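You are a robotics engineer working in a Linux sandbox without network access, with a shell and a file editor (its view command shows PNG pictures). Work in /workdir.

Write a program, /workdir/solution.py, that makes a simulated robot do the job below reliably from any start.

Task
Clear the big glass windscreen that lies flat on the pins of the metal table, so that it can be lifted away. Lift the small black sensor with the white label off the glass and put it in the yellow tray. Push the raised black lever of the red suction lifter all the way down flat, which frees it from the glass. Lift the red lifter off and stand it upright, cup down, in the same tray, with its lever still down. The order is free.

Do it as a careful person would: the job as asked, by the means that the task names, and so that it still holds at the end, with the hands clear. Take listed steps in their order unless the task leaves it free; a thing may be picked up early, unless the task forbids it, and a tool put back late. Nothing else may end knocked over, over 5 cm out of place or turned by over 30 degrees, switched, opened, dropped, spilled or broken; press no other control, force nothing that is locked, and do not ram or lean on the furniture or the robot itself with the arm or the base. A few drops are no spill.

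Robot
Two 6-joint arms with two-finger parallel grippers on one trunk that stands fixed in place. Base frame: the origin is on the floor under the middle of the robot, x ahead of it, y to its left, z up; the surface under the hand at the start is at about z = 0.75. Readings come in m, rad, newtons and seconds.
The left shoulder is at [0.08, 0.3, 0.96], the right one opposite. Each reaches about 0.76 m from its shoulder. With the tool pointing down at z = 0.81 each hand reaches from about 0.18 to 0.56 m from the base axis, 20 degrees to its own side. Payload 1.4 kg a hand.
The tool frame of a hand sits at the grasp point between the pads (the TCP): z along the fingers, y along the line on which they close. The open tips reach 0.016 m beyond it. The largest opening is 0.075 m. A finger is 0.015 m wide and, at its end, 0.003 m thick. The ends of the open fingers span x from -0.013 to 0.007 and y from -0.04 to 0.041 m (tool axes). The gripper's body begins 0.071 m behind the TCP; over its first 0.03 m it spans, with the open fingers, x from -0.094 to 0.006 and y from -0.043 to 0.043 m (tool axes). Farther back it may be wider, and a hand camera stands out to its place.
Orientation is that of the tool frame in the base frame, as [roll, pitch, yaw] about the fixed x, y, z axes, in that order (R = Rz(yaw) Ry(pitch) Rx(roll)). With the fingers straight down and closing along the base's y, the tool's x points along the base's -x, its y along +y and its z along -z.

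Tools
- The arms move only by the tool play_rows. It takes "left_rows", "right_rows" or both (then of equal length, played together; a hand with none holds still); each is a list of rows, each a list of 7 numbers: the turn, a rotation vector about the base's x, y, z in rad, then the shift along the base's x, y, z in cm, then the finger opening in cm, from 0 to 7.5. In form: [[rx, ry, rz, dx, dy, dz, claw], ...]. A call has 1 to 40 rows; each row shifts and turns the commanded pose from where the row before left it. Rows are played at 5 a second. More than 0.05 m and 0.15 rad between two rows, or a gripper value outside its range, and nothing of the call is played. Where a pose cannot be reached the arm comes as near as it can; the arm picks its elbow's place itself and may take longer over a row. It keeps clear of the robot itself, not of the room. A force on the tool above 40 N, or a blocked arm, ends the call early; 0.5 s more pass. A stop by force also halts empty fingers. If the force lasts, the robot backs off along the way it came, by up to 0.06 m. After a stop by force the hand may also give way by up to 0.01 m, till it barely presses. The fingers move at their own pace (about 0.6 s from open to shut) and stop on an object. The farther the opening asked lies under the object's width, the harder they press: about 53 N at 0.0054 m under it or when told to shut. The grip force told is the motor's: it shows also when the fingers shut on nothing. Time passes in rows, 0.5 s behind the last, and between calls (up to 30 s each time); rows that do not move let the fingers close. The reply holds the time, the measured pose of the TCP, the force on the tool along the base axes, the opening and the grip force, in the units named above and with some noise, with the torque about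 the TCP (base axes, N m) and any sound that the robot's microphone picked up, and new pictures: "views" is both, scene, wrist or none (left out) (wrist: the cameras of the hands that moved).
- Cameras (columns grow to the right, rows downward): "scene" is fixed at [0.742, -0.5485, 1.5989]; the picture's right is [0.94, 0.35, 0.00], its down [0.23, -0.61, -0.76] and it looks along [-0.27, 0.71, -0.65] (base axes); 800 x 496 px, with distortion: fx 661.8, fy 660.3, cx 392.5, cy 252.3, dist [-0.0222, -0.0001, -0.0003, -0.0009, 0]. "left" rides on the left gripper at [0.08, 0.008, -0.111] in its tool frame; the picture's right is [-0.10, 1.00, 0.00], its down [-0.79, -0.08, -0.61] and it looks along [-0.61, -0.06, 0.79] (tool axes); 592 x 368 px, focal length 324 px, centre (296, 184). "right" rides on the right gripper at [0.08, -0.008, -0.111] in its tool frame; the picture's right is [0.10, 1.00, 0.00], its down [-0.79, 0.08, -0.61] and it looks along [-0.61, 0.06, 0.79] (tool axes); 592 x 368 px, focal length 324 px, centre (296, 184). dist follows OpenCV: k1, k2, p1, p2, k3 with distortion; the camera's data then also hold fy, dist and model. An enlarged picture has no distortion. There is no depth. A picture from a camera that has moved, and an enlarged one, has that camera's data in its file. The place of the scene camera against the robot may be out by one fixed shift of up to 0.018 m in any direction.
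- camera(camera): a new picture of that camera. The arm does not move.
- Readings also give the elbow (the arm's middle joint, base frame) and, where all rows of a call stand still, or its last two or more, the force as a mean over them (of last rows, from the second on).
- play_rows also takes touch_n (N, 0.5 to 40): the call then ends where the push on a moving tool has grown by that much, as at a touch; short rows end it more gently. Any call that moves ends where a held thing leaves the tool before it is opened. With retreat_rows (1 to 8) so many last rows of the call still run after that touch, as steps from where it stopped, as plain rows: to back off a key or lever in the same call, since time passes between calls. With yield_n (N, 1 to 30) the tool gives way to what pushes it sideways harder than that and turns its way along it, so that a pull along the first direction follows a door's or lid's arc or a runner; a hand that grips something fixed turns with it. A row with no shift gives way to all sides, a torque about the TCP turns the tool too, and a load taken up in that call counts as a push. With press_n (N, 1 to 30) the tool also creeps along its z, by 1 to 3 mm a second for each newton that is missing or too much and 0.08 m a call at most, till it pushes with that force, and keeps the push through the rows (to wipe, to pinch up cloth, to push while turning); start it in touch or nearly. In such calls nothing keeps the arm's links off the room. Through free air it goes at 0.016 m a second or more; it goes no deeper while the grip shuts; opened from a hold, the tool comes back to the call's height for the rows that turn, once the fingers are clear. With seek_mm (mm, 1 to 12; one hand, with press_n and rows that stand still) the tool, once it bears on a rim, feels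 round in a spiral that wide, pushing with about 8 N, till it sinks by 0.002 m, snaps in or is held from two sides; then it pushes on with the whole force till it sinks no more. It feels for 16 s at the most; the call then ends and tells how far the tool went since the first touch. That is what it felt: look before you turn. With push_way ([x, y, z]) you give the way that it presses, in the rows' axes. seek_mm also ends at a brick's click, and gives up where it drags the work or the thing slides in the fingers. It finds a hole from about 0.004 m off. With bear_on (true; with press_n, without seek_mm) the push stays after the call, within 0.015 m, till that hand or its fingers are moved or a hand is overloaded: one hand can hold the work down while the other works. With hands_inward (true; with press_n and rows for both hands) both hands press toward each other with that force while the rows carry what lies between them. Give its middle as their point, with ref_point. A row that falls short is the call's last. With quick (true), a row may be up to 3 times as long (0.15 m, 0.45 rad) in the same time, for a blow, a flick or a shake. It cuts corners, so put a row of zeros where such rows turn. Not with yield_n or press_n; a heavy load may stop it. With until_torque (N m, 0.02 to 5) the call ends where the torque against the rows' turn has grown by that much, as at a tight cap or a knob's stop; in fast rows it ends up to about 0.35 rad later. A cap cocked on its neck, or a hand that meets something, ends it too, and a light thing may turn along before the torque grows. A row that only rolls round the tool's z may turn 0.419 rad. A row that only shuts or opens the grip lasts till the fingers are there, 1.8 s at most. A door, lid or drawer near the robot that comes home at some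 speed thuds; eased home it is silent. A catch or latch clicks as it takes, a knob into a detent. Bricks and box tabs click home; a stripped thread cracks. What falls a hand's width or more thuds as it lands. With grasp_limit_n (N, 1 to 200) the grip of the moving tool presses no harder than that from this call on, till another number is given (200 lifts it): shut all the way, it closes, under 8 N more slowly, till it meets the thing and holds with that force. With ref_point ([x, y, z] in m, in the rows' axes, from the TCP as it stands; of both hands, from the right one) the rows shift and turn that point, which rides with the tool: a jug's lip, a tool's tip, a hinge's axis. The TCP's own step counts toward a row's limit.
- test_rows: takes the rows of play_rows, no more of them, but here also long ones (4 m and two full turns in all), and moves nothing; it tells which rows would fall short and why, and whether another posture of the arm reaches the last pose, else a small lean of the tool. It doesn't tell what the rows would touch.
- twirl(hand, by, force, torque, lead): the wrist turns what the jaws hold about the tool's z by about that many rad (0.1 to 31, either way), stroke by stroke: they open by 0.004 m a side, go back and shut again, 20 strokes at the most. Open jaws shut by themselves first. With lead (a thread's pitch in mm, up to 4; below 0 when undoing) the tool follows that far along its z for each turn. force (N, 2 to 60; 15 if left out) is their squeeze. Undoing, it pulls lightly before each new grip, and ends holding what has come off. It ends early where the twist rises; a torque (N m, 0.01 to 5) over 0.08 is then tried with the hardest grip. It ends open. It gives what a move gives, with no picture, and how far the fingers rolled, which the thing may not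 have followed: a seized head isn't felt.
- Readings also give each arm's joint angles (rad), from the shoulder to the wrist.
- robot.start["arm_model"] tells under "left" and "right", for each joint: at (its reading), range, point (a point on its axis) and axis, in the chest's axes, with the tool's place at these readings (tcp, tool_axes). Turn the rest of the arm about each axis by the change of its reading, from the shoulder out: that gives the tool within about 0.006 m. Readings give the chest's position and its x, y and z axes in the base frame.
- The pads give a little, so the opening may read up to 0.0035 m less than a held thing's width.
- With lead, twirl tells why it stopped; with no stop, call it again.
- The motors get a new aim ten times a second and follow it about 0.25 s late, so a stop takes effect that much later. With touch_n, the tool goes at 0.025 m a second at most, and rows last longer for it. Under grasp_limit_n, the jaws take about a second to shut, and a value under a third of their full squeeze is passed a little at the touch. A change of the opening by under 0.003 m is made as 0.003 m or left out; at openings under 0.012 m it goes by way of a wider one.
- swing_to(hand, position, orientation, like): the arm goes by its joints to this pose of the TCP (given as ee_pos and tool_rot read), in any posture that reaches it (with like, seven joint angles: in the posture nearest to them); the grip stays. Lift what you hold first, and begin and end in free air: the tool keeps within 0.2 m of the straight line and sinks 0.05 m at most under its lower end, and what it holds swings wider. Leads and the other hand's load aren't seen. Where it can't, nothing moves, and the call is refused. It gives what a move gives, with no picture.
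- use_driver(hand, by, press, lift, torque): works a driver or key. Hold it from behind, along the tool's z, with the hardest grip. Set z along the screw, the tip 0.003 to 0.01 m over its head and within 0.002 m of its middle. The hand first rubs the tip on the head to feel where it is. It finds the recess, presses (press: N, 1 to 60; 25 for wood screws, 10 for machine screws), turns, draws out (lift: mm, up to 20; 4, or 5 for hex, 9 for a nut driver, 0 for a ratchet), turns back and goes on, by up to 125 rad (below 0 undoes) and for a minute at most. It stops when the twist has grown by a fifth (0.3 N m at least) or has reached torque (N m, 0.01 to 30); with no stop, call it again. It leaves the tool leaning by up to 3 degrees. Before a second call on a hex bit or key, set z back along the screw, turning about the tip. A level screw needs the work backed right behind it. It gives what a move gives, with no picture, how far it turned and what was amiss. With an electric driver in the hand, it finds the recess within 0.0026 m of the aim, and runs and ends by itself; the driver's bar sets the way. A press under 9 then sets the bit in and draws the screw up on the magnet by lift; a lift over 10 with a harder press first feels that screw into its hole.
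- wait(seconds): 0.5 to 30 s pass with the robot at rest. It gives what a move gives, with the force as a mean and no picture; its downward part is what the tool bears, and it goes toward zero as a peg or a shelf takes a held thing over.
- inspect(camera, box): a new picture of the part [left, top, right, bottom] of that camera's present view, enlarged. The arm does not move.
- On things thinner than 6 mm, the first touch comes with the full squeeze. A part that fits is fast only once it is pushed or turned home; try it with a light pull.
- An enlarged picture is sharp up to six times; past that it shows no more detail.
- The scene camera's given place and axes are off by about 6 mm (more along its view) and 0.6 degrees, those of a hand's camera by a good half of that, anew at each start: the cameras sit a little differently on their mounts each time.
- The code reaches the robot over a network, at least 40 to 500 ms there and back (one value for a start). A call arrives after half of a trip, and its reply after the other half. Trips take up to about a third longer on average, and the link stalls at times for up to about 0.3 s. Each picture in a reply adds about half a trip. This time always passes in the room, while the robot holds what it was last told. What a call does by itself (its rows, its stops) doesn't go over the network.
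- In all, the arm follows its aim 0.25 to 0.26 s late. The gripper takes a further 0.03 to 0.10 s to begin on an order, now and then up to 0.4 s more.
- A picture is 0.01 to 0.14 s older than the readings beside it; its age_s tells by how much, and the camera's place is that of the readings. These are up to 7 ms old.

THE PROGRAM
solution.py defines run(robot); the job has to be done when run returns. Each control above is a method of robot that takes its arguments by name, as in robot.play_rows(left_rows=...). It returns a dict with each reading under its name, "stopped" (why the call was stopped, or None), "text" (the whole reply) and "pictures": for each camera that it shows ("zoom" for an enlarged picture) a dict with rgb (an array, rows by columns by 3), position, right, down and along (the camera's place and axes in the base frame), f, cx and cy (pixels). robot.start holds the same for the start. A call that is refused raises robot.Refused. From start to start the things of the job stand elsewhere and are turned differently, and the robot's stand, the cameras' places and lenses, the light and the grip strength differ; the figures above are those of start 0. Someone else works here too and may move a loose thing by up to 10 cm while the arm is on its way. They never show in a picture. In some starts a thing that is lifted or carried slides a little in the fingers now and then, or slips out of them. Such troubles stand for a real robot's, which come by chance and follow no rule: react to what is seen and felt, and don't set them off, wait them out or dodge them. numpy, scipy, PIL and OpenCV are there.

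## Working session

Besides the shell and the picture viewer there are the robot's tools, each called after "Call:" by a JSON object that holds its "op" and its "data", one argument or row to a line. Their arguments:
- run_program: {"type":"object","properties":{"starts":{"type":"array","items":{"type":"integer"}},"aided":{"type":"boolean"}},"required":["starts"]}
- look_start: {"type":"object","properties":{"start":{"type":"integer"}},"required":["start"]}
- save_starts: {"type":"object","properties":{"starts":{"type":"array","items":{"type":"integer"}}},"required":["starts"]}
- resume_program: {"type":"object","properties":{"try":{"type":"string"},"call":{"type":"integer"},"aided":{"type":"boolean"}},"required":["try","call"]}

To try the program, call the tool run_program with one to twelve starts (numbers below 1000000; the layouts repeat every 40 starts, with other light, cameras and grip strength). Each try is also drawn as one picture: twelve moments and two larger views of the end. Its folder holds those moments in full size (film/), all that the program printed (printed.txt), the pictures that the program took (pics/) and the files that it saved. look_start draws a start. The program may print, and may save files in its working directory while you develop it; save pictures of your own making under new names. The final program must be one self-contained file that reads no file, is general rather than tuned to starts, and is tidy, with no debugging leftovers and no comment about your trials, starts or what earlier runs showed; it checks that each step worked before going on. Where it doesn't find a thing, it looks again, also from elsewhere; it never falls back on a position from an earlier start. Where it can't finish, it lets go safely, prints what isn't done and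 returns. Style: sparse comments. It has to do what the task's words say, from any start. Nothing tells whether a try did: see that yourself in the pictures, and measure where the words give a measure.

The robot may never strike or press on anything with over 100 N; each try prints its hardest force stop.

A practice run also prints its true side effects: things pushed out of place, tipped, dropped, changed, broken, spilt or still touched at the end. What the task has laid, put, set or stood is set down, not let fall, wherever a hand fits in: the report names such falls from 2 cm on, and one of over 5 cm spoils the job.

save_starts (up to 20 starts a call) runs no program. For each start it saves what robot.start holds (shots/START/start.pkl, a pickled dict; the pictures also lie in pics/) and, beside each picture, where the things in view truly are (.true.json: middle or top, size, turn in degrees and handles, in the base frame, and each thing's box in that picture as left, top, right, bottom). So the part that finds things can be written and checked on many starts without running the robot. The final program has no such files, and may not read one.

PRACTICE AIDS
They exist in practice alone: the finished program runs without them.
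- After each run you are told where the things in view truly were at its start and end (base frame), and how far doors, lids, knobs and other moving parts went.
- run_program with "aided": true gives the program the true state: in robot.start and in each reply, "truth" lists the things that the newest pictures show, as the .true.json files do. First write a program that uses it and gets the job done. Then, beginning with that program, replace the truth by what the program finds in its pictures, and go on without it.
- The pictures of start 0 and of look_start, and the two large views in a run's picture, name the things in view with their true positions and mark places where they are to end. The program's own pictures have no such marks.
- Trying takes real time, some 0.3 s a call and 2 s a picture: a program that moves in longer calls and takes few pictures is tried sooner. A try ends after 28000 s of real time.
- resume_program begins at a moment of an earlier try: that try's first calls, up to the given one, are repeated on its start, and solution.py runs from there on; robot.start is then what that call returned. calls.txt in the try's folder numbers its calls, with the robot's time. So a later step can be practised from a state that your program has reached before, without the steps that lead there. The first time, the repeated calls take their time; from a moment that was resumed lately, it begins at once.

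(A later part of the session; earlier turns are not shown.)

```bash
cd /workdir && wc -l dev/src/*.py && cat dev/src/1_geometry.py && cat dev/src/5_arm.py
```

```text
  156 dev/src/1_geometry.py
  313 dev/src/2_vision.py
  201 dev/src/3_belief.py
  110 dev/src/4_room.py
  149 dev/src/5_arm.py
  332 dev/src/6_plans.py
  393 dev/src/7_job.py
 1654 total
"""Clears the windscreen: the sensor and the released suction lifter go into the yellow tray."""
from collections import Counter, namedtuple
from contextlib import suppress

import cv2
import numpy as np
from scipy.ndimage import binary_fill_holes
from scipy.optimize import least_squares
from scipy.sparse.csgraph import dijkstra
from scipy.spatial.transform import Rotation

DEG = np.pi / 180
X, Y, Z = 0, 1, 2


class Setback(Exception):
    """A step did not work out."""


class NoView(Setback):
    """The hand's camera cannot be brought to see a thing."""


# ---------------------------------------------------------------- poses (4 x 4, with any leading axes)

def turn(axis, angle):
    T = np.zeros(np.shape(angle) + (4, 4))
    i, j = (axis + 1) % 3, (axis + 2) % 3
    T[..., axis, axis] = T[..., 3, 3] = 1
    T[..., i, i] = T[..., j, j] = np.cos(angle)
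    T[..., j, i] = np.sin(angle)
    T[..., i, j] = -np.sin(angle)
    return T


def shift(x=0.0, y=0.0, z=0.0):
    p = np.stack(np.broadcast_arrays(x, y, z), -1)
    T = np.tile(np.eye(4), p.shape[:-1] + (1, 1))
    T[..., :3, 3] = p
    return T


def position(T):
    return T[..., :3, 3]


def heading(T):
    return np.arctan2(T[..., 1, 0], T[..., 0, 0])


def tilt(T):
    return np.arccos(np.clip(T[..., 2, 2], -1, 1))


def inverse(T):
    return np.linalg.inv(T)


def apply(T, points):
    return points @ np.swapaxes(T[..., :3, :3], -1, -2) + T[..., None, :3, 3]


def placed(T, point, local=(0, 0, 0)):
    """T's orientation, with its point `local` at `point`."""
    offset = np.asarray(point) - (position(T) + np.einsum('...ij,...j->...i', T[..., :3, :3], local))
    return shift(*np.moveaxis(offset, -1, 0)) @ T


def twist(v):
    """The pose for [rotation vector, shift]."""
    T = shift(*np.moveaxis(v[..., 3:], -1, 0))
    T[..., :3, :3] = Rotation.from_rotvec(v[..., :3]).as_matrix()
    return T


def untwist(T):
    return np.concatenate([Rotation.from_matrix(T[..., :3, :3]).as_rotvec(), position(T)], -1)


def pointing(azimuth, lean, roll=0.0):
    """Fingers leaning from straight down toward `azimuth`."""
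    return turn(Z, azimuth) @ turn(Y, np.pi - lean) @ turn(Z, roll)


def raised(T, height):
    return shift(z=height) @ T


def line(A, B, n=12):
    s = np.linspace(0, 1, n)[:, None]
    turned = A @ twist(s * untwist(inverse(A) @ B) * [1, 1, 1, 0, 0, 0])
    return placed(turned, position(A) + s * (position(B) - position(A)))


def passing(nodes, point):
    """How closely the straight way between any two nodes passes a point."""
    ways, onward = nodes - nodes[:, None], point - nodes[:, None]
    share = np.clip((onward * ways).sum(-1) / ((ways ** 2).sum(-1) + 1e-9), 0, 1)
    return np.linalg.norm(share[..., None] * ways - onward, axis=-1)


def grid(*axes):
    return [a.ravel() for a in np.meshgrid(*axes, indexing='ij')]


# ---------------------------------------------------------------- kinematics

UPPER_ARM, FOREARM, WRIST, ELBOW_CRANK, STRAIGHTEST = 0.264, 0.25224, 0.0738, 0.2402, 0.16
JOINT_AXES = (Z, Y, Y, Y, X, Z)
JOINT_PLACES = (shift(), shift(x=0.02), shift(z=UPPER_ARM), shift(z=FOREARM), shift(z=WRIST), shift())
TOOL = shift(0.0441, 0, 0.1667)
JOINT_LOW = np.array([-2.4, -1.4, 0.06, -1.22, -1.4, -1.87])
JOINT_HIGH = np.array([2.4, 1.95, 2.76, 1.7, 1.4, 1.87])


def forward(base, q):
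    """The frames of the six joints and of the tool."""
    frames = [base]
    for k, (axis, place) in enumerate(zip(JOINT_AXES, JOINT_PLACES)):
        frames.append(frames[-1] @ place @ turn(axis, q[..., k]))
    return frames[1:] + [frames[-1] @ TOOL]


def backward(base, T):
    """Joint angles for a tool pose. The arm stretches toward a pose that is just too far; beyond that they are absurd."""
    W = inverse(base) @ T @ inverse(TOOL)
    swing = np.arctan2(W[..., 1, 3], W[..., 0, 3])
    M = turn(Z, -swing) @ W
    pitch = np.arctan2(M[..., 0, 2], M[..., 2, 2]) % (2 * np.pi)
    out, up = M[..., 0, 3] - 0.02 - WRIST * np.sin(pitch), M[..., 2, 3] - WRIST * np.cos(pitch)
    bend = (out ** 2 + up ** 2 - UPPER_ARM ** 2 - FOREARM ** 2) / (2 * UPPER_ARM * FOREARM)
    elbow = np.where(bend > 1.02, -9, np.arccos(np.clip(bend, -1, np.cos(STRAIGHTEST))))
    shoulder = np.arctan2(out, up) - np.arctan2(FOREARM * np.sin(elbow), UPPER_ARM + FOREARM * np.cos(elbow))
    yaw = -np.arcsin(np.clip(M[..., 1, 2], -1, 1))
    return np.stack([swing, shoulder, elbow, pitch - shoulder - elbow, yaw, np.arctan2(M[..., 1, 0], M[..., 1, 1])], -1)


def leverage(frames, local):
    """Joint torques for one newton that hangs from a point of the tool."""
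    point = position(frames[-1] @ shift(*local))
    return np.stack([-np.cross(F[..., :3, axis], point - position(F))[..., 2]
                     for F, axis in zip(frames, JOINT_AXES)], -1)


def slack(q):
    return np.minimum(q - JOINT_LOW, JOINT_HIGH - q).min(-1)


def joint_angles(reply, side):
    q, sign = np.array(reply[side + '_joint angles']), 1 if side == 'right' else -1
    return np.array([sign * q[0], q[1], q[3] - ELBOW_CRANK, q[4] + ELBOW_CRANK, sign * (q[5] - np.pi / 2), sign * q[6]])


def arm_base(start, side):
    points = np.array(start['arm_model'][side]['point']) + start['chest position']
    return shift(points[0, X], points[0, Y], points[1, Z])


# ---------------------------------------------------------------- one soft arm

STIFFNESS = np.array([80, 80, 80, 12, 10, 10.0])
FRICTION = np.array([0.22, 0.6, 0.35, 0.38, 0.2, 0.28]) * DEG
OPEN = 0.075
PARKED = dict(left=np.array([0.9, -0.5, 1.9, 0.45, 0, 0]), right=np.array([-0.9, -0.5, 1.9, 0.45, 0, 0]))


class Arm:
    def __init__(self, robot, side, belief):
        self.robot, self.side, self.belief = robot, side, belief
        self.base = belief.base[side]
        self.note(robot.start)
        self.goal, self.aim = self.q.copy(), self.q.copy()
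        self.way, self.trim = np.zeros(6), np.zeros(6)
        self.claw, self.load = OPEN, 0.0
        self.held, self.hold = None, np.eye(4)
        self.lens = View(robot.start['pictures'][side], None)

    def state(self):
        """The opening of the fingers, and their cargo."""
        return (self.width, (self.held, self.hold)) if self.held else (self.claw, None)

    def emptied(self):
        return bool(self.held) and self.width < 0.012

    def unhidden(self):
        """The part of the camera's picture that the fingers and their cargo leave free."""
        parts = [finger(sign, self.state()[0])[:, :3] for sign in (-1, 1)]
        if self.held:
            parts += [apply(inverse(self.hold), part) for part in BODIES[self.held]]
        return ~self.lens.cover(parts, inverse(self.belief.camera(self.side)))

    def note(self, reply):
        self.q = joint_angles(reply, self.side)
        self.width = reply[self.side + '_gripper_width']

    def tool(self, q=None):
        return self.belief.frames(self.side, self.q if q is None else q, self.load)[-1]

    def solve(self, T):
        return self.belief.readings(self.side, T, self.load)

    def reach(self, T):
        q = self.solve(T)
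        if slack(q).min() < 0:
            raise Setback(f'the {self.side} arm cannot reach that')
        return q

    def aims(self, path, force=(0, 0, 0)):
        """Commands that make up for the load and for the force that the fingers are to exert."""
        frames = forward(self.base, path)
        torque = -self.load * leverage(frames, (0, 0, 0))
        for k, (F, axis) in enumerate(zip(frames, JOINT_AXES)):
            torque[:, k] += (np.cross(F[:, :3, axis], position(frames[-1]) - position(F)) * force).sum(-1)
        return path + torque / STIFFNESS + self.trim

    def swing(self, aim):
        T = forward(self.base, aim)[-1]
        reply = self.robot.swing_to(hand=self.side, position=position(T).tolist(),
                                    orientation=Rotation.from_matrix(T[:3, :3]).as_euler('xyz').tolist())
        self.aim = aim
        return reply

    def anchor(self, aim):
        """Rows are steps from the commanded pose; this pins that pose down."""
        with suppress(self.robot.Refused):
            self.note(self.swing(aim))

    def check(self, reply):
        self.note(reply)
        if reply['stopped']:
            self.goal, self.aim = self.q.copy(), self.q.copy()
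            self.anchor(self.aims(self.q[None])[0] if self.load and not self.emptied() else self.aim)
            raise Setback(f'the {self.side} arm was stopped ({reply["stopped"]})')

    def play(self, aims, rest):
        aims = np.vstack([self.aim, aims])
        T = forward(self.base, aims)[-1]
        parts = 1 + np.maximum(np.linalg.norm(np.diff(position(T), axis=0), axis=1) // 0.045,
                               np.abs(np.diff(aims, axis=0)).sum(1) // 0.145).astype(int)
        aims = np.vstack([aims[:1]] + [np.linspace(a, b, n + 1)[1:] for a, b, n in zip(aims, aims[1:], parts)])
        T = forward(self.base, np.vstack([aims] + [aims[-1]] * rest))[-1]
        rows = np.c_[untwist(T[1:] @ inverse(T[:-1]))[:, :3], 100 * np.diff(position(T), axis=0),
                     np.full(len(T) - 1, 100 * self.claw)]
        for batch in np.array_split(rows, 1 + (len(rows) - 1) // 40):
            self.check(self.robot.play_rows(**{self.side + '_rows': batch.tolist()}))
        self.aim = aims[-1]

    def hop(self, aims):
        """Rows take the sag of a loaded wrist for a blockage and then let it sink; short swings do not."""
        for aim in aims[::-2][::-1]:
            try:
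                self.check(self.swing(aim))
            except self.robot.Refused:
                self.play(aim[None], 0)
        self.check(self.robot.wait(seconds=0.6))

    def send(self, aims, rest=1):
        aims = np.clip(aims, JOINT_LOW - 0.03, JOINT_HIGH + 0.03)
        if self.load:
            self.hop(aims)
        else:
            self.play(aims, rest)
        if self.emptied():
            raise Setback(f'the {self.held} slipped out of the fingers')

    def follow(self, path, pace=0.035, force=(0, 0, 0), rest=1):
        """Runs smoothly through joint readings, at about `pace` metres a row."""
        path = np.vstack([self.goal, path])
        steps = np.linalg.norm(np.diff(position(forward(self.base, path)[-1]), axis=0), axis=1)
        along = np.r_[0, np.cumsum(np.maximum(steps, 0.3 * np.abs(np.diff(path, axis=0)).max(1)) + 1e-9)]
        speed = np.ones(int(along[-1] / pace) + 3)
        speed[0], speed[-2:] = 0.5, (0.6, 0.25)
        marks = np.r_[0, np.cumsum(speed)] * along[-1] / speed.sum()
        path = np.stack([np.interp(marks, along, joint) for joint in path.T], 1)
        ways = []
        for step in np.diff(path, axis=0):
            self.way = np.clip(self.way + step / 0.002, -1, 1)
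            ways.append(self.way)
        self.goal = path[-1]
        self.send(self.aims(path[1:], force) + FRICTION * ways, rest)

    def miss(self):
        return position(self.tool()) - position(self.tool(self.goal))

    def settle(self, within=0.002, tries=4):
        for _ in range(tries):
            if np.linalg.norm(self.miss()) < within:
                break
            error = self.goal - self.q
            way = np.where(np.abs(error) > 0.0015, np.sign(error), self.way)
            self.trim = np.clip(self.trim + np.where(way * self.way > 0, 0.9, 0.3) * error, -0.07, 0.07)
            self.way = way
            self.send(np.linspace(self.aim, self.aims(self.goal[None])[0] + FRICTION * way, 4)[1:])

    def slide(self, *poses, pace=0.012, force=(0, 0, 0)):
        """Moves the tool straight from pose to pose."""
        lines = [line(A, B)[1:] for A, B in zip([self.tool(self.goal), *poses], poses)]
        self.follow(self.reach(np.vstack(lines)), pace, force)

    def grip(self, claw):
        self.claw = claw
        self.send(self.aim[None], rest=3)

    def forget_cargo(self):
        self.held, self.hold, self.load = None, np.eye(4), 0.0
```

```bash
cd /workdir && cat dev/src/6_plans.py
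```

```text
# ---------------------------------------------------------------- plans

TIP, PINCH, BAR_GRIP = np.array([-0.002, 0, 0.015]), np.array([-0.002, 0, 0.009]), np.array([-0.003, 0, -0.002])
BAR_CLAW, LIFTER_WEIGHT, LEVER_PRESS = 0.048, 3.0, 0.056
LEVER_ARC, GRASP_LEANS = np.array([52, 42, 30, 15, 0]) * DEG, np.arange(0, 71, 5) * DEG
CUP_CORNERS, SENSOR_CORNER = np.transpose(grid((-0.026, 0.026), (-0.006, 0.006))), np.array([0.063, 0.038])
SENSOR_TIPS, TRAY_PULL = np.array([-16, 0, 12, 22, 32]) * DEG, 0.03
LEVERS = np.array([0.5, 0.5, 0.3, 0.2, 0.2, 0.1])
CARGO = dict(sensor=SENSOR_SPHERES, lifter=LIFTER_SPHERES)

Plan = namedtuple('Plan', 'cost arm stages hold claw', defaults=[np.inf, None, None, None, None])


def cheapest(plans):
    return min(plans, key=lambda plan: plan.cost, default=Plan())


def strain(value, least, ample):
    """0 for an ample value, 1 for the least that will do, prohibitive below that."""
    return np.where(value < least, np.inf, (np.maximum(ample - value, 0) / (ample - least)) ** 2)


def bearing(origin, target):
    way = position(target) - position(origin)
    return np.arctan2(way[..., Y], way[..., X])


def sensor_reach(azimuth):
    """From the sensor's middle to its edge."""
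    return 1 / np.maximum(np.abs(np.cos(azimuth)) / SENSOR_HALF[X], np.abs(np.sin(azimuth)) / SENSOR_HALF[Y])


def tipped(hold, half, angle):
    """Tips a thing over a bottom edge, so that the hand that holds it leans less by the angle."""
    edge = turn(Z, heading(hold @ turn(Y, -np.pi / 2))) @ shift(x=np.copysign(half, angle))
    return edge @ turn(Y, angle) @ inverse(edge)


class Planner:
    """Finds tool poses and ways that are in reach and clear. A hold is the tool's pose in a thing's frame."""

    def __init__(self, belief, arms):
        self.belief, self.arms = belief, arms
        self.lever = LEVER_RAISED
        self.random = np.random.default_rng(0)

    def obstacles(self, ignore=()):
        belief, ignore = self.belief, [*ignore, *(arm.held for arm in self.arms)]
        if 'station' not in belief.anchor:
            return [block(np.eye(4), (0.2, 2), (-2, 2), (0, 1.0))]
        blocks = fixture_blocks(belief.station())
        for name, shape in dict(tray=tray_blocks, sensor=sensor_blocks, lifter=lifter_blocks).items():
            if name in belief.anchor and name not in ignore:
                blocks += shape(belief.pose(name))
        if 'lifter' not in ignore and 'lever' not in ignore:
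            blocks += lever_blocks(belief.pose('lifter'), self.lever)
        return blocks

    def clearance(self, arm, q, claw, cargo=None, ignore=(), shun=(), working=False):
        """The arm's least gap. At work, the fingertips and the cargo (name, hold) may come closer than the rest."""
        frames = self.belief.frames(arm.side, q, arm.load)
        spheres = hand_spheres(claw, self.belief.camera(arm.side))
        ends, body = (spheres_at(frames[-1], spheres[near]) for near in (spheres[:, Z] > -0.025, spheres[:, Z] <= -0.025))
        if cargo:
            ends = np.concatenate([ends, spheres_at(raised(frames[-1], 0.007 * working) @ inverse(cargo[1]),
                                                    CARGO[cargo[0]])], -2)
        links = np.concatenate([spheres_at(frames[k], spheres) for k, spheres in LINK_SPHERES.items()], -2)
        room = self.obstacles([*ignore, cargo and cargo[0]]) + list(shun)
        other = next(arm_blocks(forward(idle.base, PARKED[idle.side])) for idle in self.arms if idle is not arm)
        robot = other + trunk_blocks() + [post(arm.base, 0, 0, 0.055, (-0.12, 0.05))]
        return np.min([gap(room + robot, ends) * (3 if working else 1), gap(room + robot, body), gap(room + other, links)], 0)

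    def choose(self, arm, stages, cost, claw, elbow=0.3, **options):
        """The cheapest of the candidates, and its number; stages[k][i] is the k-th tool pose of candidate i."""
        stages, usable = np.array(stages), np.flatnonzero(np.isfinite(cost))
        q = arm.solve(stages[:, usable])
        cost = cost[usable] + strain(slack(q).min(0), 0.03, 0.25) + strain(q[..., 2].min(0), elbow, elbow + 0.5)
        order, best, number = np.argsort(cost), Plan(), None
        for first in range(0, min(len(order), 1200), 40):
            batch = order[first:first + 40]
            if cost[batch[0]] >= best.cost:
                break
            gaps = self.clearance(arm, q[:, batch], claw, working=True, **options).min(0)
            total = cost[batch] + strain(gaps, 0.008, 0.025)
            if total.min() < best.cost:
                number = usable[batch[total.argmin()]]
                best = Plan(total.min(), arm, stages[:, number], claw=claw)
        return best, number

    # ------------------------------------------------------------ ways and views

    def upright(self, arm, q):
        if arm.held != 'lifter':
            return np.full(q.shape[:-1], True)
        return tilt(arm.tool(q) @ inverse(arm.hold)) < 28 * DEG

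    def route(self, arm, goal, margin):
        """Joint angles that lead to the goal: the shortest clear chain through random raised poses."""
        ends, n = np.array([arm.goal, goal]), 150
        end_gaps = self.clearance(arm, ends, *arm.state())

        def clear(q):
            away = np.linalg.norm(position(arm.tool(q))[:, None] - position(arm.tool(ends)), axis=-1)
            needed = np.minimum(margin, (end_gaps - 0.003 + 0.2 * away).min(1))
            return (self.clearance(arm, q, *arm.state()) > needed) & self.upright(arm, q)

        T = arm.tool(ends[0] + np.clip(self.random.uniform(-0.5, 1.5, (n, 1)), 0, 1) * (ends[1] - ends[0]))
        inward = (position(arm.base) - position(T)) * [1, 1, 0] * self.random.uniform(0, 0.6, (n, 1))
        offset = (inward + self.random.uniform([-0.07, -0.07, 0], [0.07, 0.07, 0.4], (n, 3))) * self.random.random((n, 1))
        vias = arm.solve(shift(*offset.T) @ T)
        nods = self.random.uniform([-0.2, -0.6, -0.1, -0.2, -0.2, -0.3], [0.2, -0.2, 0.5, 0.2, 0.2, 0.3], (n // 3, 6))
        vias = np.vstack([vias[vias[:, 2] > 0], np.resize(ends, nods.shape) + nods * self.random.random((n // 3, 1))])
        vias = np.clip(vias, JOINT_LOW + 0.05, JOINT_HIGH - 0.05)
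        nodes = np.vstack([ends, vias[clear(vias)]])
        crowding = 0.05 + 4 * np.maximum(0, margin + 0.03 - self.clearance(arm, nodes, *arm.state()))
        lengths = np.linalg.norm((nodes[:, None] - nodes) * LEVERS, axis=-1) + crowding + crowding[:, None]
        checked = set()
        for _ in range(200):
            onward, chain = dijkstra(lengths, indices=1, return_predecessors=True)[1], [0]
            while onward[chain[-1]] >= 0:
                chain.append(onward[chain[-1]])
            if chain[-1] != 1:
                break
            legs = {(i, j): np.linspace(nodes[i], nodes[j], 3 + int(np.abs(nodes[i] - nodes[j]).sum() / 0.08))
                    for i, j in zip(chain, chain[1:])}
            blocked = {leg: q[~free] for leg, q in legs.items() if leg not in checked and not (free := clear(q)).all()}
            checked.update(legs)
            if not blocked:
                return np.vstack(list(legs.values()))
            for (i, j), q in blocked.items():
                lengths += 0.05 * (passing(nodes * LEVERS, q[len(q) // 2] * LEVERS) < 0.04)
                lengths[i, j] = lengths[j, i] = np.inf
        if margin > 0.015:
            return self.route(arm, goal, 0.7 * margin)
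        raise Setback(f'the {arm.side} arm finds no clear way')

    def showing(self, arm, q, marks):
        """The share of the marks that the hand's camera shows, clear of the picture's rim, the fingers and the cargo."""
        free = cv2.distanceTransform(np.pad(arm.unhidden()[1:-1, 1:-1], 1).astype(np.uint8), cv2.DIST_L2, 3)
        return arm.lens.sample(np.minimum(free / 20, 1), apply(inverse(arm.tool(q) @ self.belief.camera(arm.side)), marks)).mean(1)

    def viewpoint(self, arm, marks, name, near, margin, tried=()):
        """Joint angles, not far from `near`, at which the hand's camera has a close and steep view of the marks."""
        spread = np.array([0.3, 0.45, 0.55, 0.7, 0.5, 0.9])
        q = near + self.random.normal(size=(20000, 6)) * spread * self.random.uniform(0.3, 1.5, (20000, 1))
        q = q[(slack(q) > 0.08) & (q[:, 2] > (0.6 if arm.held else 0.4))]
        q = np.vstack([arm.goal, q[self.upright(arm, q)]])
        eyes = position(arm.tool(q) @ self.belief.camera(arm.side))
        distance = np.linalg.norm(eyes - marks.mean(0), axis=1)
        cost = (3 * strain(self.showing(arm, q, marks), 0.3, 1) + strain((eyes[:, Z] - marks[:, Z].mean()) / distance, 0.35, 0.8)
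                + 4 * distance + 0.2 * np.linalg.norm((q - near) / spread, axis=1))
        for eye in tried:
            cost += 2 * (np.linalg.norm(eyes - eye, axis=1) < 0.08)
        best = np.argsort(cost)[:600]
        openings = [arm.state()] if arm.held else [(0, None), (OPEN, None)]
        best = best[np.min([self.clearance(arm, q[best], *state) for state in openings], 0) > margin][:60]
        rays = marks + np.linspace(0.05, 0.95, 40)[:, None, None, None] * (eyes[best, None] - marks)
        hidden = (distances(self.obstacles([name]), rays) < 0.004).any(0).mean(1)
        cost = cost[best] + 4 * hidden
        if not np.isfinite(cost).any():
            raise NoView(f'the {arm.side} arm finds no view of the {name}')
        return q[best[cost.argmin()]]

    # ------------------------------------------------------------ the tray

    def tray_overhung(self):
        return apply(self.belief.pose('tray'), TRAY.marks)[:, X].min() < SHELF_EDGE - 0.03

    def tray_pull(self, arm):
        """A fingertip on the inside of the far wall. Stages: over the tray, in it, drawn out, back from the wall, over it."""
        tray = self.belief.pose('tray')
        quarter = round(-heading(tray) / (np.pi / 2))
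        wall = tray @ turn(Z, quarter * np.pi / 2) @ shift(x=TRAY_HALF[quarter % 2] - TRAY_WALL - 0.003, z=0.018)
        swerve, lean, roll = grid(np.arange(-30, 31, 10) * DEG, np.arange(10, 41, 5) * DEG, (-np.pi / 2, np.pi / 2))
        points = [(-0.02, 0.05), (-0.02, 0), (TRAY_PULL, 0), (TRAY_PULL - 0.015, 0), (TRAY_PULL - 0.015, 0.05)]
        stages = [wall @ placed(pointing(swerve, lean, roll), (x, 0, z), TIP) for x, z in points]
        return self.choose(arm, stages, np.abs(swerve) + np.abs(lean - 20 * DEG), 0, ignore=['tray'])[0]

    # ------------------------------------------------------------ the sensor

    def sensor_grasps(self, arm, S):
        return [self.sensor_grasp(arm, S, faces, leans) for faces in ((0, 2), (1, 3)) for leans in np.split(GRASP_LEANS, 3)]

    def sensor_grasp(self, arm, S, faces=range(4), leans=GRASP_LEANS):
        """Stages: before the sensor, round it, lifted."""
        face, skew, lean, inset = grid(faces, np.array([-20, -13, -6, 0, 6, 13, 20]) * DEG, leans, (0, 0.005, 0.01))
        length, width = SENSOR_HALF[face % 2], SENSOR_HALF[1 - face % 2]
        facing = turn(Z, face * np.pi / 2)
        hold = placed(pointing(0, lean), np.c_[-inset, 0 * lean, 0.0105 + 0.004 * np.sin(lean)], PINCH)
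        G = S @ facing @ turn(Z, skew) @ hold
        cost = (strain(length - inset - width * np.tan(np.abs(skew)), 0.007, 0.023) + strain(-np.abs(skew), -25 * DEG, 0)
                + 2 * strain(-lean, -72 * DEG, -30 * DEG))
        plan, i = self.choose(arm, [raised(G, 0.03) @ shift(z=-0.02), G, raised(G, 0.04)], cost, OPEN)
        return plan if i is None else plan._replace(hold=facing[i] @ hold[i])

    def drag_ends(self, arm, S):
        """Nearer places on the glass as (cost, length of the way, pose), the best first."""
        belief = self.belief
        swerve, length = grid(np.array([-30, -15, 0, 15, 30]) * DEG, (0.04, 0.07, 0.1, 0.13, 0.16))
        way = bearing(S, arm.base) + swerve
        paths = position(S) + np.linspace(0.6, 1, 4)[:, None, None] * (length * [np.cos(way), np.sin(way), 0 * way]).T
        free = apply(inverse(belief.station()), paths[-1])[:, X] > GLASS_EDGE + 0.045
        if belief.support('lifter') == 'glass':
            free &= np.linalg.norm((paths - position(belief.pose('lifter')))[..., :2], axis=-1).min(0) > 0.115
        ends = []
        for k in np.flatnonzero(free):
            E = belief.resting(SENSOR, 'glass', *paths[-1, k, :2], heading(S))
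            ends.append((min(self.sensor_grasp(arm, E).cost, 7) + 3 * length[k] + abs(swerve[k]), length[k], E))
        return sorted(ends, key=lambda end: end[0])

    def sensor_drag(self, arm, S):
        """Draws a far sensor into reach, with a finger hooked over its far edge or else laid flat on its top."""
        outward, ends = bearing(arm.base, S) + np.array([-22, -14, -7, 0, 7, 14, 22]) * DEG, self.drag_ends(arm, S)

        azimuth, lean, roll, over = grid(outward, np.r_[48:68:4, 67:77:1.5] * DEG,
                                         np.array([-95, -88, -80, -70, 70, 80, 88, 95]) * DEG, (0.008, 0.011))
        touch = sensor_reach(azimuth - heading(S)) + over, 0.002 - over * np.tan(80 * DEG - lean)
        leans = lean + 6 * DEG, lean, np.minimum(lean, 68 * DEG), np.minimum(lean, 62 * DEG)
        cost = strain(-lean, -80 * DEG, -50 * DEG) + strain(over, 0.005, 0.011)
        plans = [self.stroke(arm, S, E, 0, azimuth, leans, roll, touch, cost + later) for later, _, E in ends[:4]]

        azimuth, lean, roll, inside = grid(outward, np.array([76, 78, 80, 82, 84, 86]) * DEG, np.array([-88, 88]) * DEG,
                                           np.arange(0.009, 0.037, 0.002))
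        touch = inside - sensor_reach(azimuth - heading(S)), 0.005 + 0 * lean
        leans = lean + 3 * DEG, lean, np.minimum(lean, 82 * DEG), np.minimum(lean, 80 * DEG)
        cost = 3 + 2 * strain(inside, 0.008, 0.03) + strain(-np.abs(lean - 78 * DEG), -9 * DEG, 0)
        for later, _, E in [end for end in ends if end[1] < 0.08][:4]:
            plans += [self.stroke(arm, S, E, claw, azimuth, leans, roll, touch, cost + min(later, ends[0][0] + 1))
                      for claw in (0.026, 0.04)]
        return cheapest(plans)

    def stroke(self, arm, S, E, claw, azimuth, leans, roll, touch, cost):
        """The lower fingertip touches at (out, up) from the middle of the top. Stages: over it, on it, half way, there."""
        offset = np.c_[touch[0] * np.cos(azimuth), touch[0] * np.sin(azimuth), touch[1]]
        tip = TIP - np.outer(np.sign(roll), (0, claw / 2, 0))
        stages = [placed(pointing(azimuth, lean, roll), position(P @ shift(z=SENSOR_HEIGHT)) + offset, tip)
                  for P, lean in zip([raised(S, 0.025), *line(S, E, 3)], leans)]
        shun = [post(self.belief.pose('lifter'), 0, 0, 0.075, (0, 0.115))] * (self.belief.support('lifter') == 'glass')
        return self.choose(arm, stages, cost, claw, 0.2, ignore=['sensor'], shun=shun)[0]

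    def sensor_spots(self, arm, hold, cup_costs):
        """The sensor goes down clear of the walls and then into a corner, leaving room for the cup at one of CUP_CORNERS."""
        tray = self.belief.pose('tray') @ shift(z=TRAY_FLOOR)
        sx, sy, gx, gy, quarter, askew, tip = grid((-1, 1), (-1, 1), (0.002, 0.006, 0.011, 0.016), (0.003, 0.01, 0.016, 0.023, 0.035),
                                                   np.arange(4) * np.pi / 2, np.array([-25, -12, 0, 12, 25]) * DEG, SENSOR_TIPS)
        turned = turn(Z, quarter + askew)
        reach = TRAY_HALF - TRAY_WALL - np.abs(turned[:, :2, :2]) @ SENSOR_HALF
        S = shift(sx * (reach[:, X] - gx), sy * (reach[:, Y] - gy)) @ turned
        cups = CUP_CORNERS if self.belief.support('lifter') != 'tray' else position(inverse(tray) @ self.belief.pose('lifter'))[None, :2]
        room = distances(sensor_blocks(np.eye(4)), apply(inverse(S), np.c_[cups, np.zeros(len(cups))])) - CUP_RADIUS
        cost = (cup_costs + 3 * strain(room, 0.003, 0.02)).min(1) + strain(-np.abs(tip), -35 * DEG, 0)
        under_shelf = position(tray @ S)[:, X] < SHELF_EDGE + 0.04
        aside = -np.c_[sx, sy] * np.maximum(np.where(under_shelf, 0.035, 0.012)[:, None] - np.c_[gx, gy], 0)
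        return self.setting(arm, 'sensor', hold, tray @ S, tip, cost, aside @ tray[:3, :2].T)

    def tray_middle(self, arm):
        yaw, tip = grid(np.arange(0, 360, 10) * DEG, SENSOR_TIPS)
        S = self.belief.pose('tray') @ shift(z=TRAY_FLOOR) @ turn(Z, yaw)
        return self.setting(arm, 'sensor', arm.hold, S, tip, strain(-np.abs(tip), -35 * DEG, 0))

    def table_spots(self, arm):
        """Sets the cargo down on the free table, if possible where the other arm reaches it too."""
        other = next(idle for idle in self.arms if idle is not arm)
        most, room = (30 * DEG, 0.06) if arm.held == 'sensor' else (16 * DEG, 0.09)
        x, y, yaw, tip = grid(np.arange(0.23, 0.55, 0.03), np.arange(-0.32, 0.33, 0.04), np.arange(0, 360, 20) * DEG, (0, most / 2, most))
        S = shift(x, y, TABLE_TOP) @ turn(Z, yaw)
        across = position(inverse(self.belief.station()) @ S)[:, X]
        cost = (strain(across - TABLE_EDGE, room, room + 0.04) + strain(GLASS_EDGE - across, room, room + 0.04) + strain(-tip, -1.2 * most, 0)
                + 5 * np.maximum(0, np.linalg.norm(position(S) - position(other.base), axis=1) - 0.4))
        if 'tray' in self.belief.anchor:
            tray = block(self.belief.pose('tray'), (-TRAY_HALF[X], TRAY_HALF[X]), (-TRAY_HALF[Y], TRAY_HALF[Y]), (-1, 1))
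            cost += strain(distances([tray], position(S)), room, room + 0.04)
        return self.setting(arm, arm.held, arm.hold, S, tip, cost)

    def setting(self, arm, name, hold, rests, tip, cost, aside=np.zeros(3)):
        """Stages: over the place, just above it, set down, drawn back."""
        if name == 'sensor':
            across = np.abs(hold[:2, Y])
            half, claw, elbow = SENSOR_HALF @ across[::-1], 2 * SENSOR_HALF @ across + 0.011, 0.3
        else:
            half, claw, elbow = CUP_RADIUS, BAR_CLAW, 0.55
        T = rests @ tipped(hold, half, tip) @ hold
        low, clear = shift(*aside.T) @ raised(T, 0.012), raised(T, 0.05) if name == 'sensor' else T @ shift(z=-0.045)
        return self.choose(arm, [raised(low, 0.043), low, T, clear], cost, claw, elbow, cargo=(name, hold))[0]

    # ------------------------------------------------------------ the lifter

    def lever_push(self, arm):
        """Stages: over the lever, along its arc, drawn back."""
        swerve, lean, roll = grid(np.arange(-64, 65, 8) * DEG, np.arange(41, 70, 4) * DEG, np.array([-90, -70, 70, 90]) * DEG)
        arc = position(shift(z=PIVOT_HEIGHT) @ turn(Y, LEVER_ARC) @ shift(-LEVER_PRESS, 0, 0.003))
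        points = [(-0.032, 0, 0.108), *arc, (-0.08, 0, 0.09)]
        stages = [self.belief.pose('lifter') @ placed(pointing(swerve, lean, roll), point, TIP) for point in points]
        cost = strain(-np.abs(swerve), -65 * DEG, -10 * DEG) + strain(-np.abs(lean - 53 * DEG), -20 * DEG, 0)
        return self.choose(arm, stages, cost, 0, ignore=['lever'])[0]

    def bar_grasps(self, arm, ignore=()):
        """One for each lean and roll. Stages: before the bar, round it, lifted."""
        (skew, along), plans = grid(np.arange(-54, 55, 6) * DEG, (-0.016, -0.008, 0, 0.008, 0.016)), []
        for lean, roll in zip(*grid(np.array([0, 15, 30, 40, 48, 55, 62, 70]) * DEG, (-np.pi / 2, np.pi / 2))):
            hold = placed(pointing(0, lean, roll) @ turn(Y, skew), position(shift(0, along, BAR_HEIGHT)), BAR_GRIP)
            G = self.belief.pose('lifter') @ hold
            cost = 2 * strain(-np.abs(skew), -55 * DEG, 0) + strain(-np.abs(along), -0.02, 0)
            plan, i = self.choose(arm, [G @ shift(z=-0.05), G, raised(G, 0.045)], cost, BAR_CLAW, 0.5, ignore=ignore)
            plans += [] if i is None else [plan._replace(hold=hold[i])]
        return plans

    def cup_places(self):
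        """Places in the tray, and the room that the cup has round it there."""
        belief = self.belief
        places = np.transpose(grid(np.arange(-11, 12) * 0.003, np.arange(-4, 5) * 0.003))
        room = (TRAY_HALF - TRAY_WALL - np.abs(places)).min(1)
        middles = apply(belief.pose('tray'), np.c_[places, 0 * room + TRAY_FLOOR])
        return places, np.minimum(room, distances(sensor_blocks(belief.pose('sensor')), middles)) - CUP_RADIUS

    def lifter_spots(self, arm, hold, corner=None):
        """Beside the sensor if that is in the tray already, else at one of CUP_CORNERS."""
        sensor_follows = corner is None and self.belief.support('sensor') != 'tray'
        if corner is None and not sensor_follows:
            places, room = self.cup_places()
        else:
            places = CUP_CORNERS if sensor_follows else corner[None]
            room = (TRAY_HALF - TRAY_WALL - np.abs(places)).min(1) - CUP_RADIUS
        k, yaw, tip = grid(np.argsort(-room)[:24], np.arange(0, 360, 8) * DEG, np.array([0, 8, 16]) * DEG)
        cost = 4 * strain(room[k], 0.003, 0.017) + 1.5 * strain(-tip, -18 * DEG, 0)
        rests = shift(*places[k].T, TRAY_FLOOR) @ turn(Z, yaw)
        if sensor_follows:
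            lever_end = position(rests @ shift(x=-LEVER_LENGTH))[:, :2]
            cost += 2 * strain(np.linalg.norm(lever_end + np.sign(places[k]) * SENSOR_CORNER, axis=1), 0.03, 0.07)
        return self.setting(arm, 'lifter', hold, self.belief.pose('tray') @ rests, tip, cost)
```

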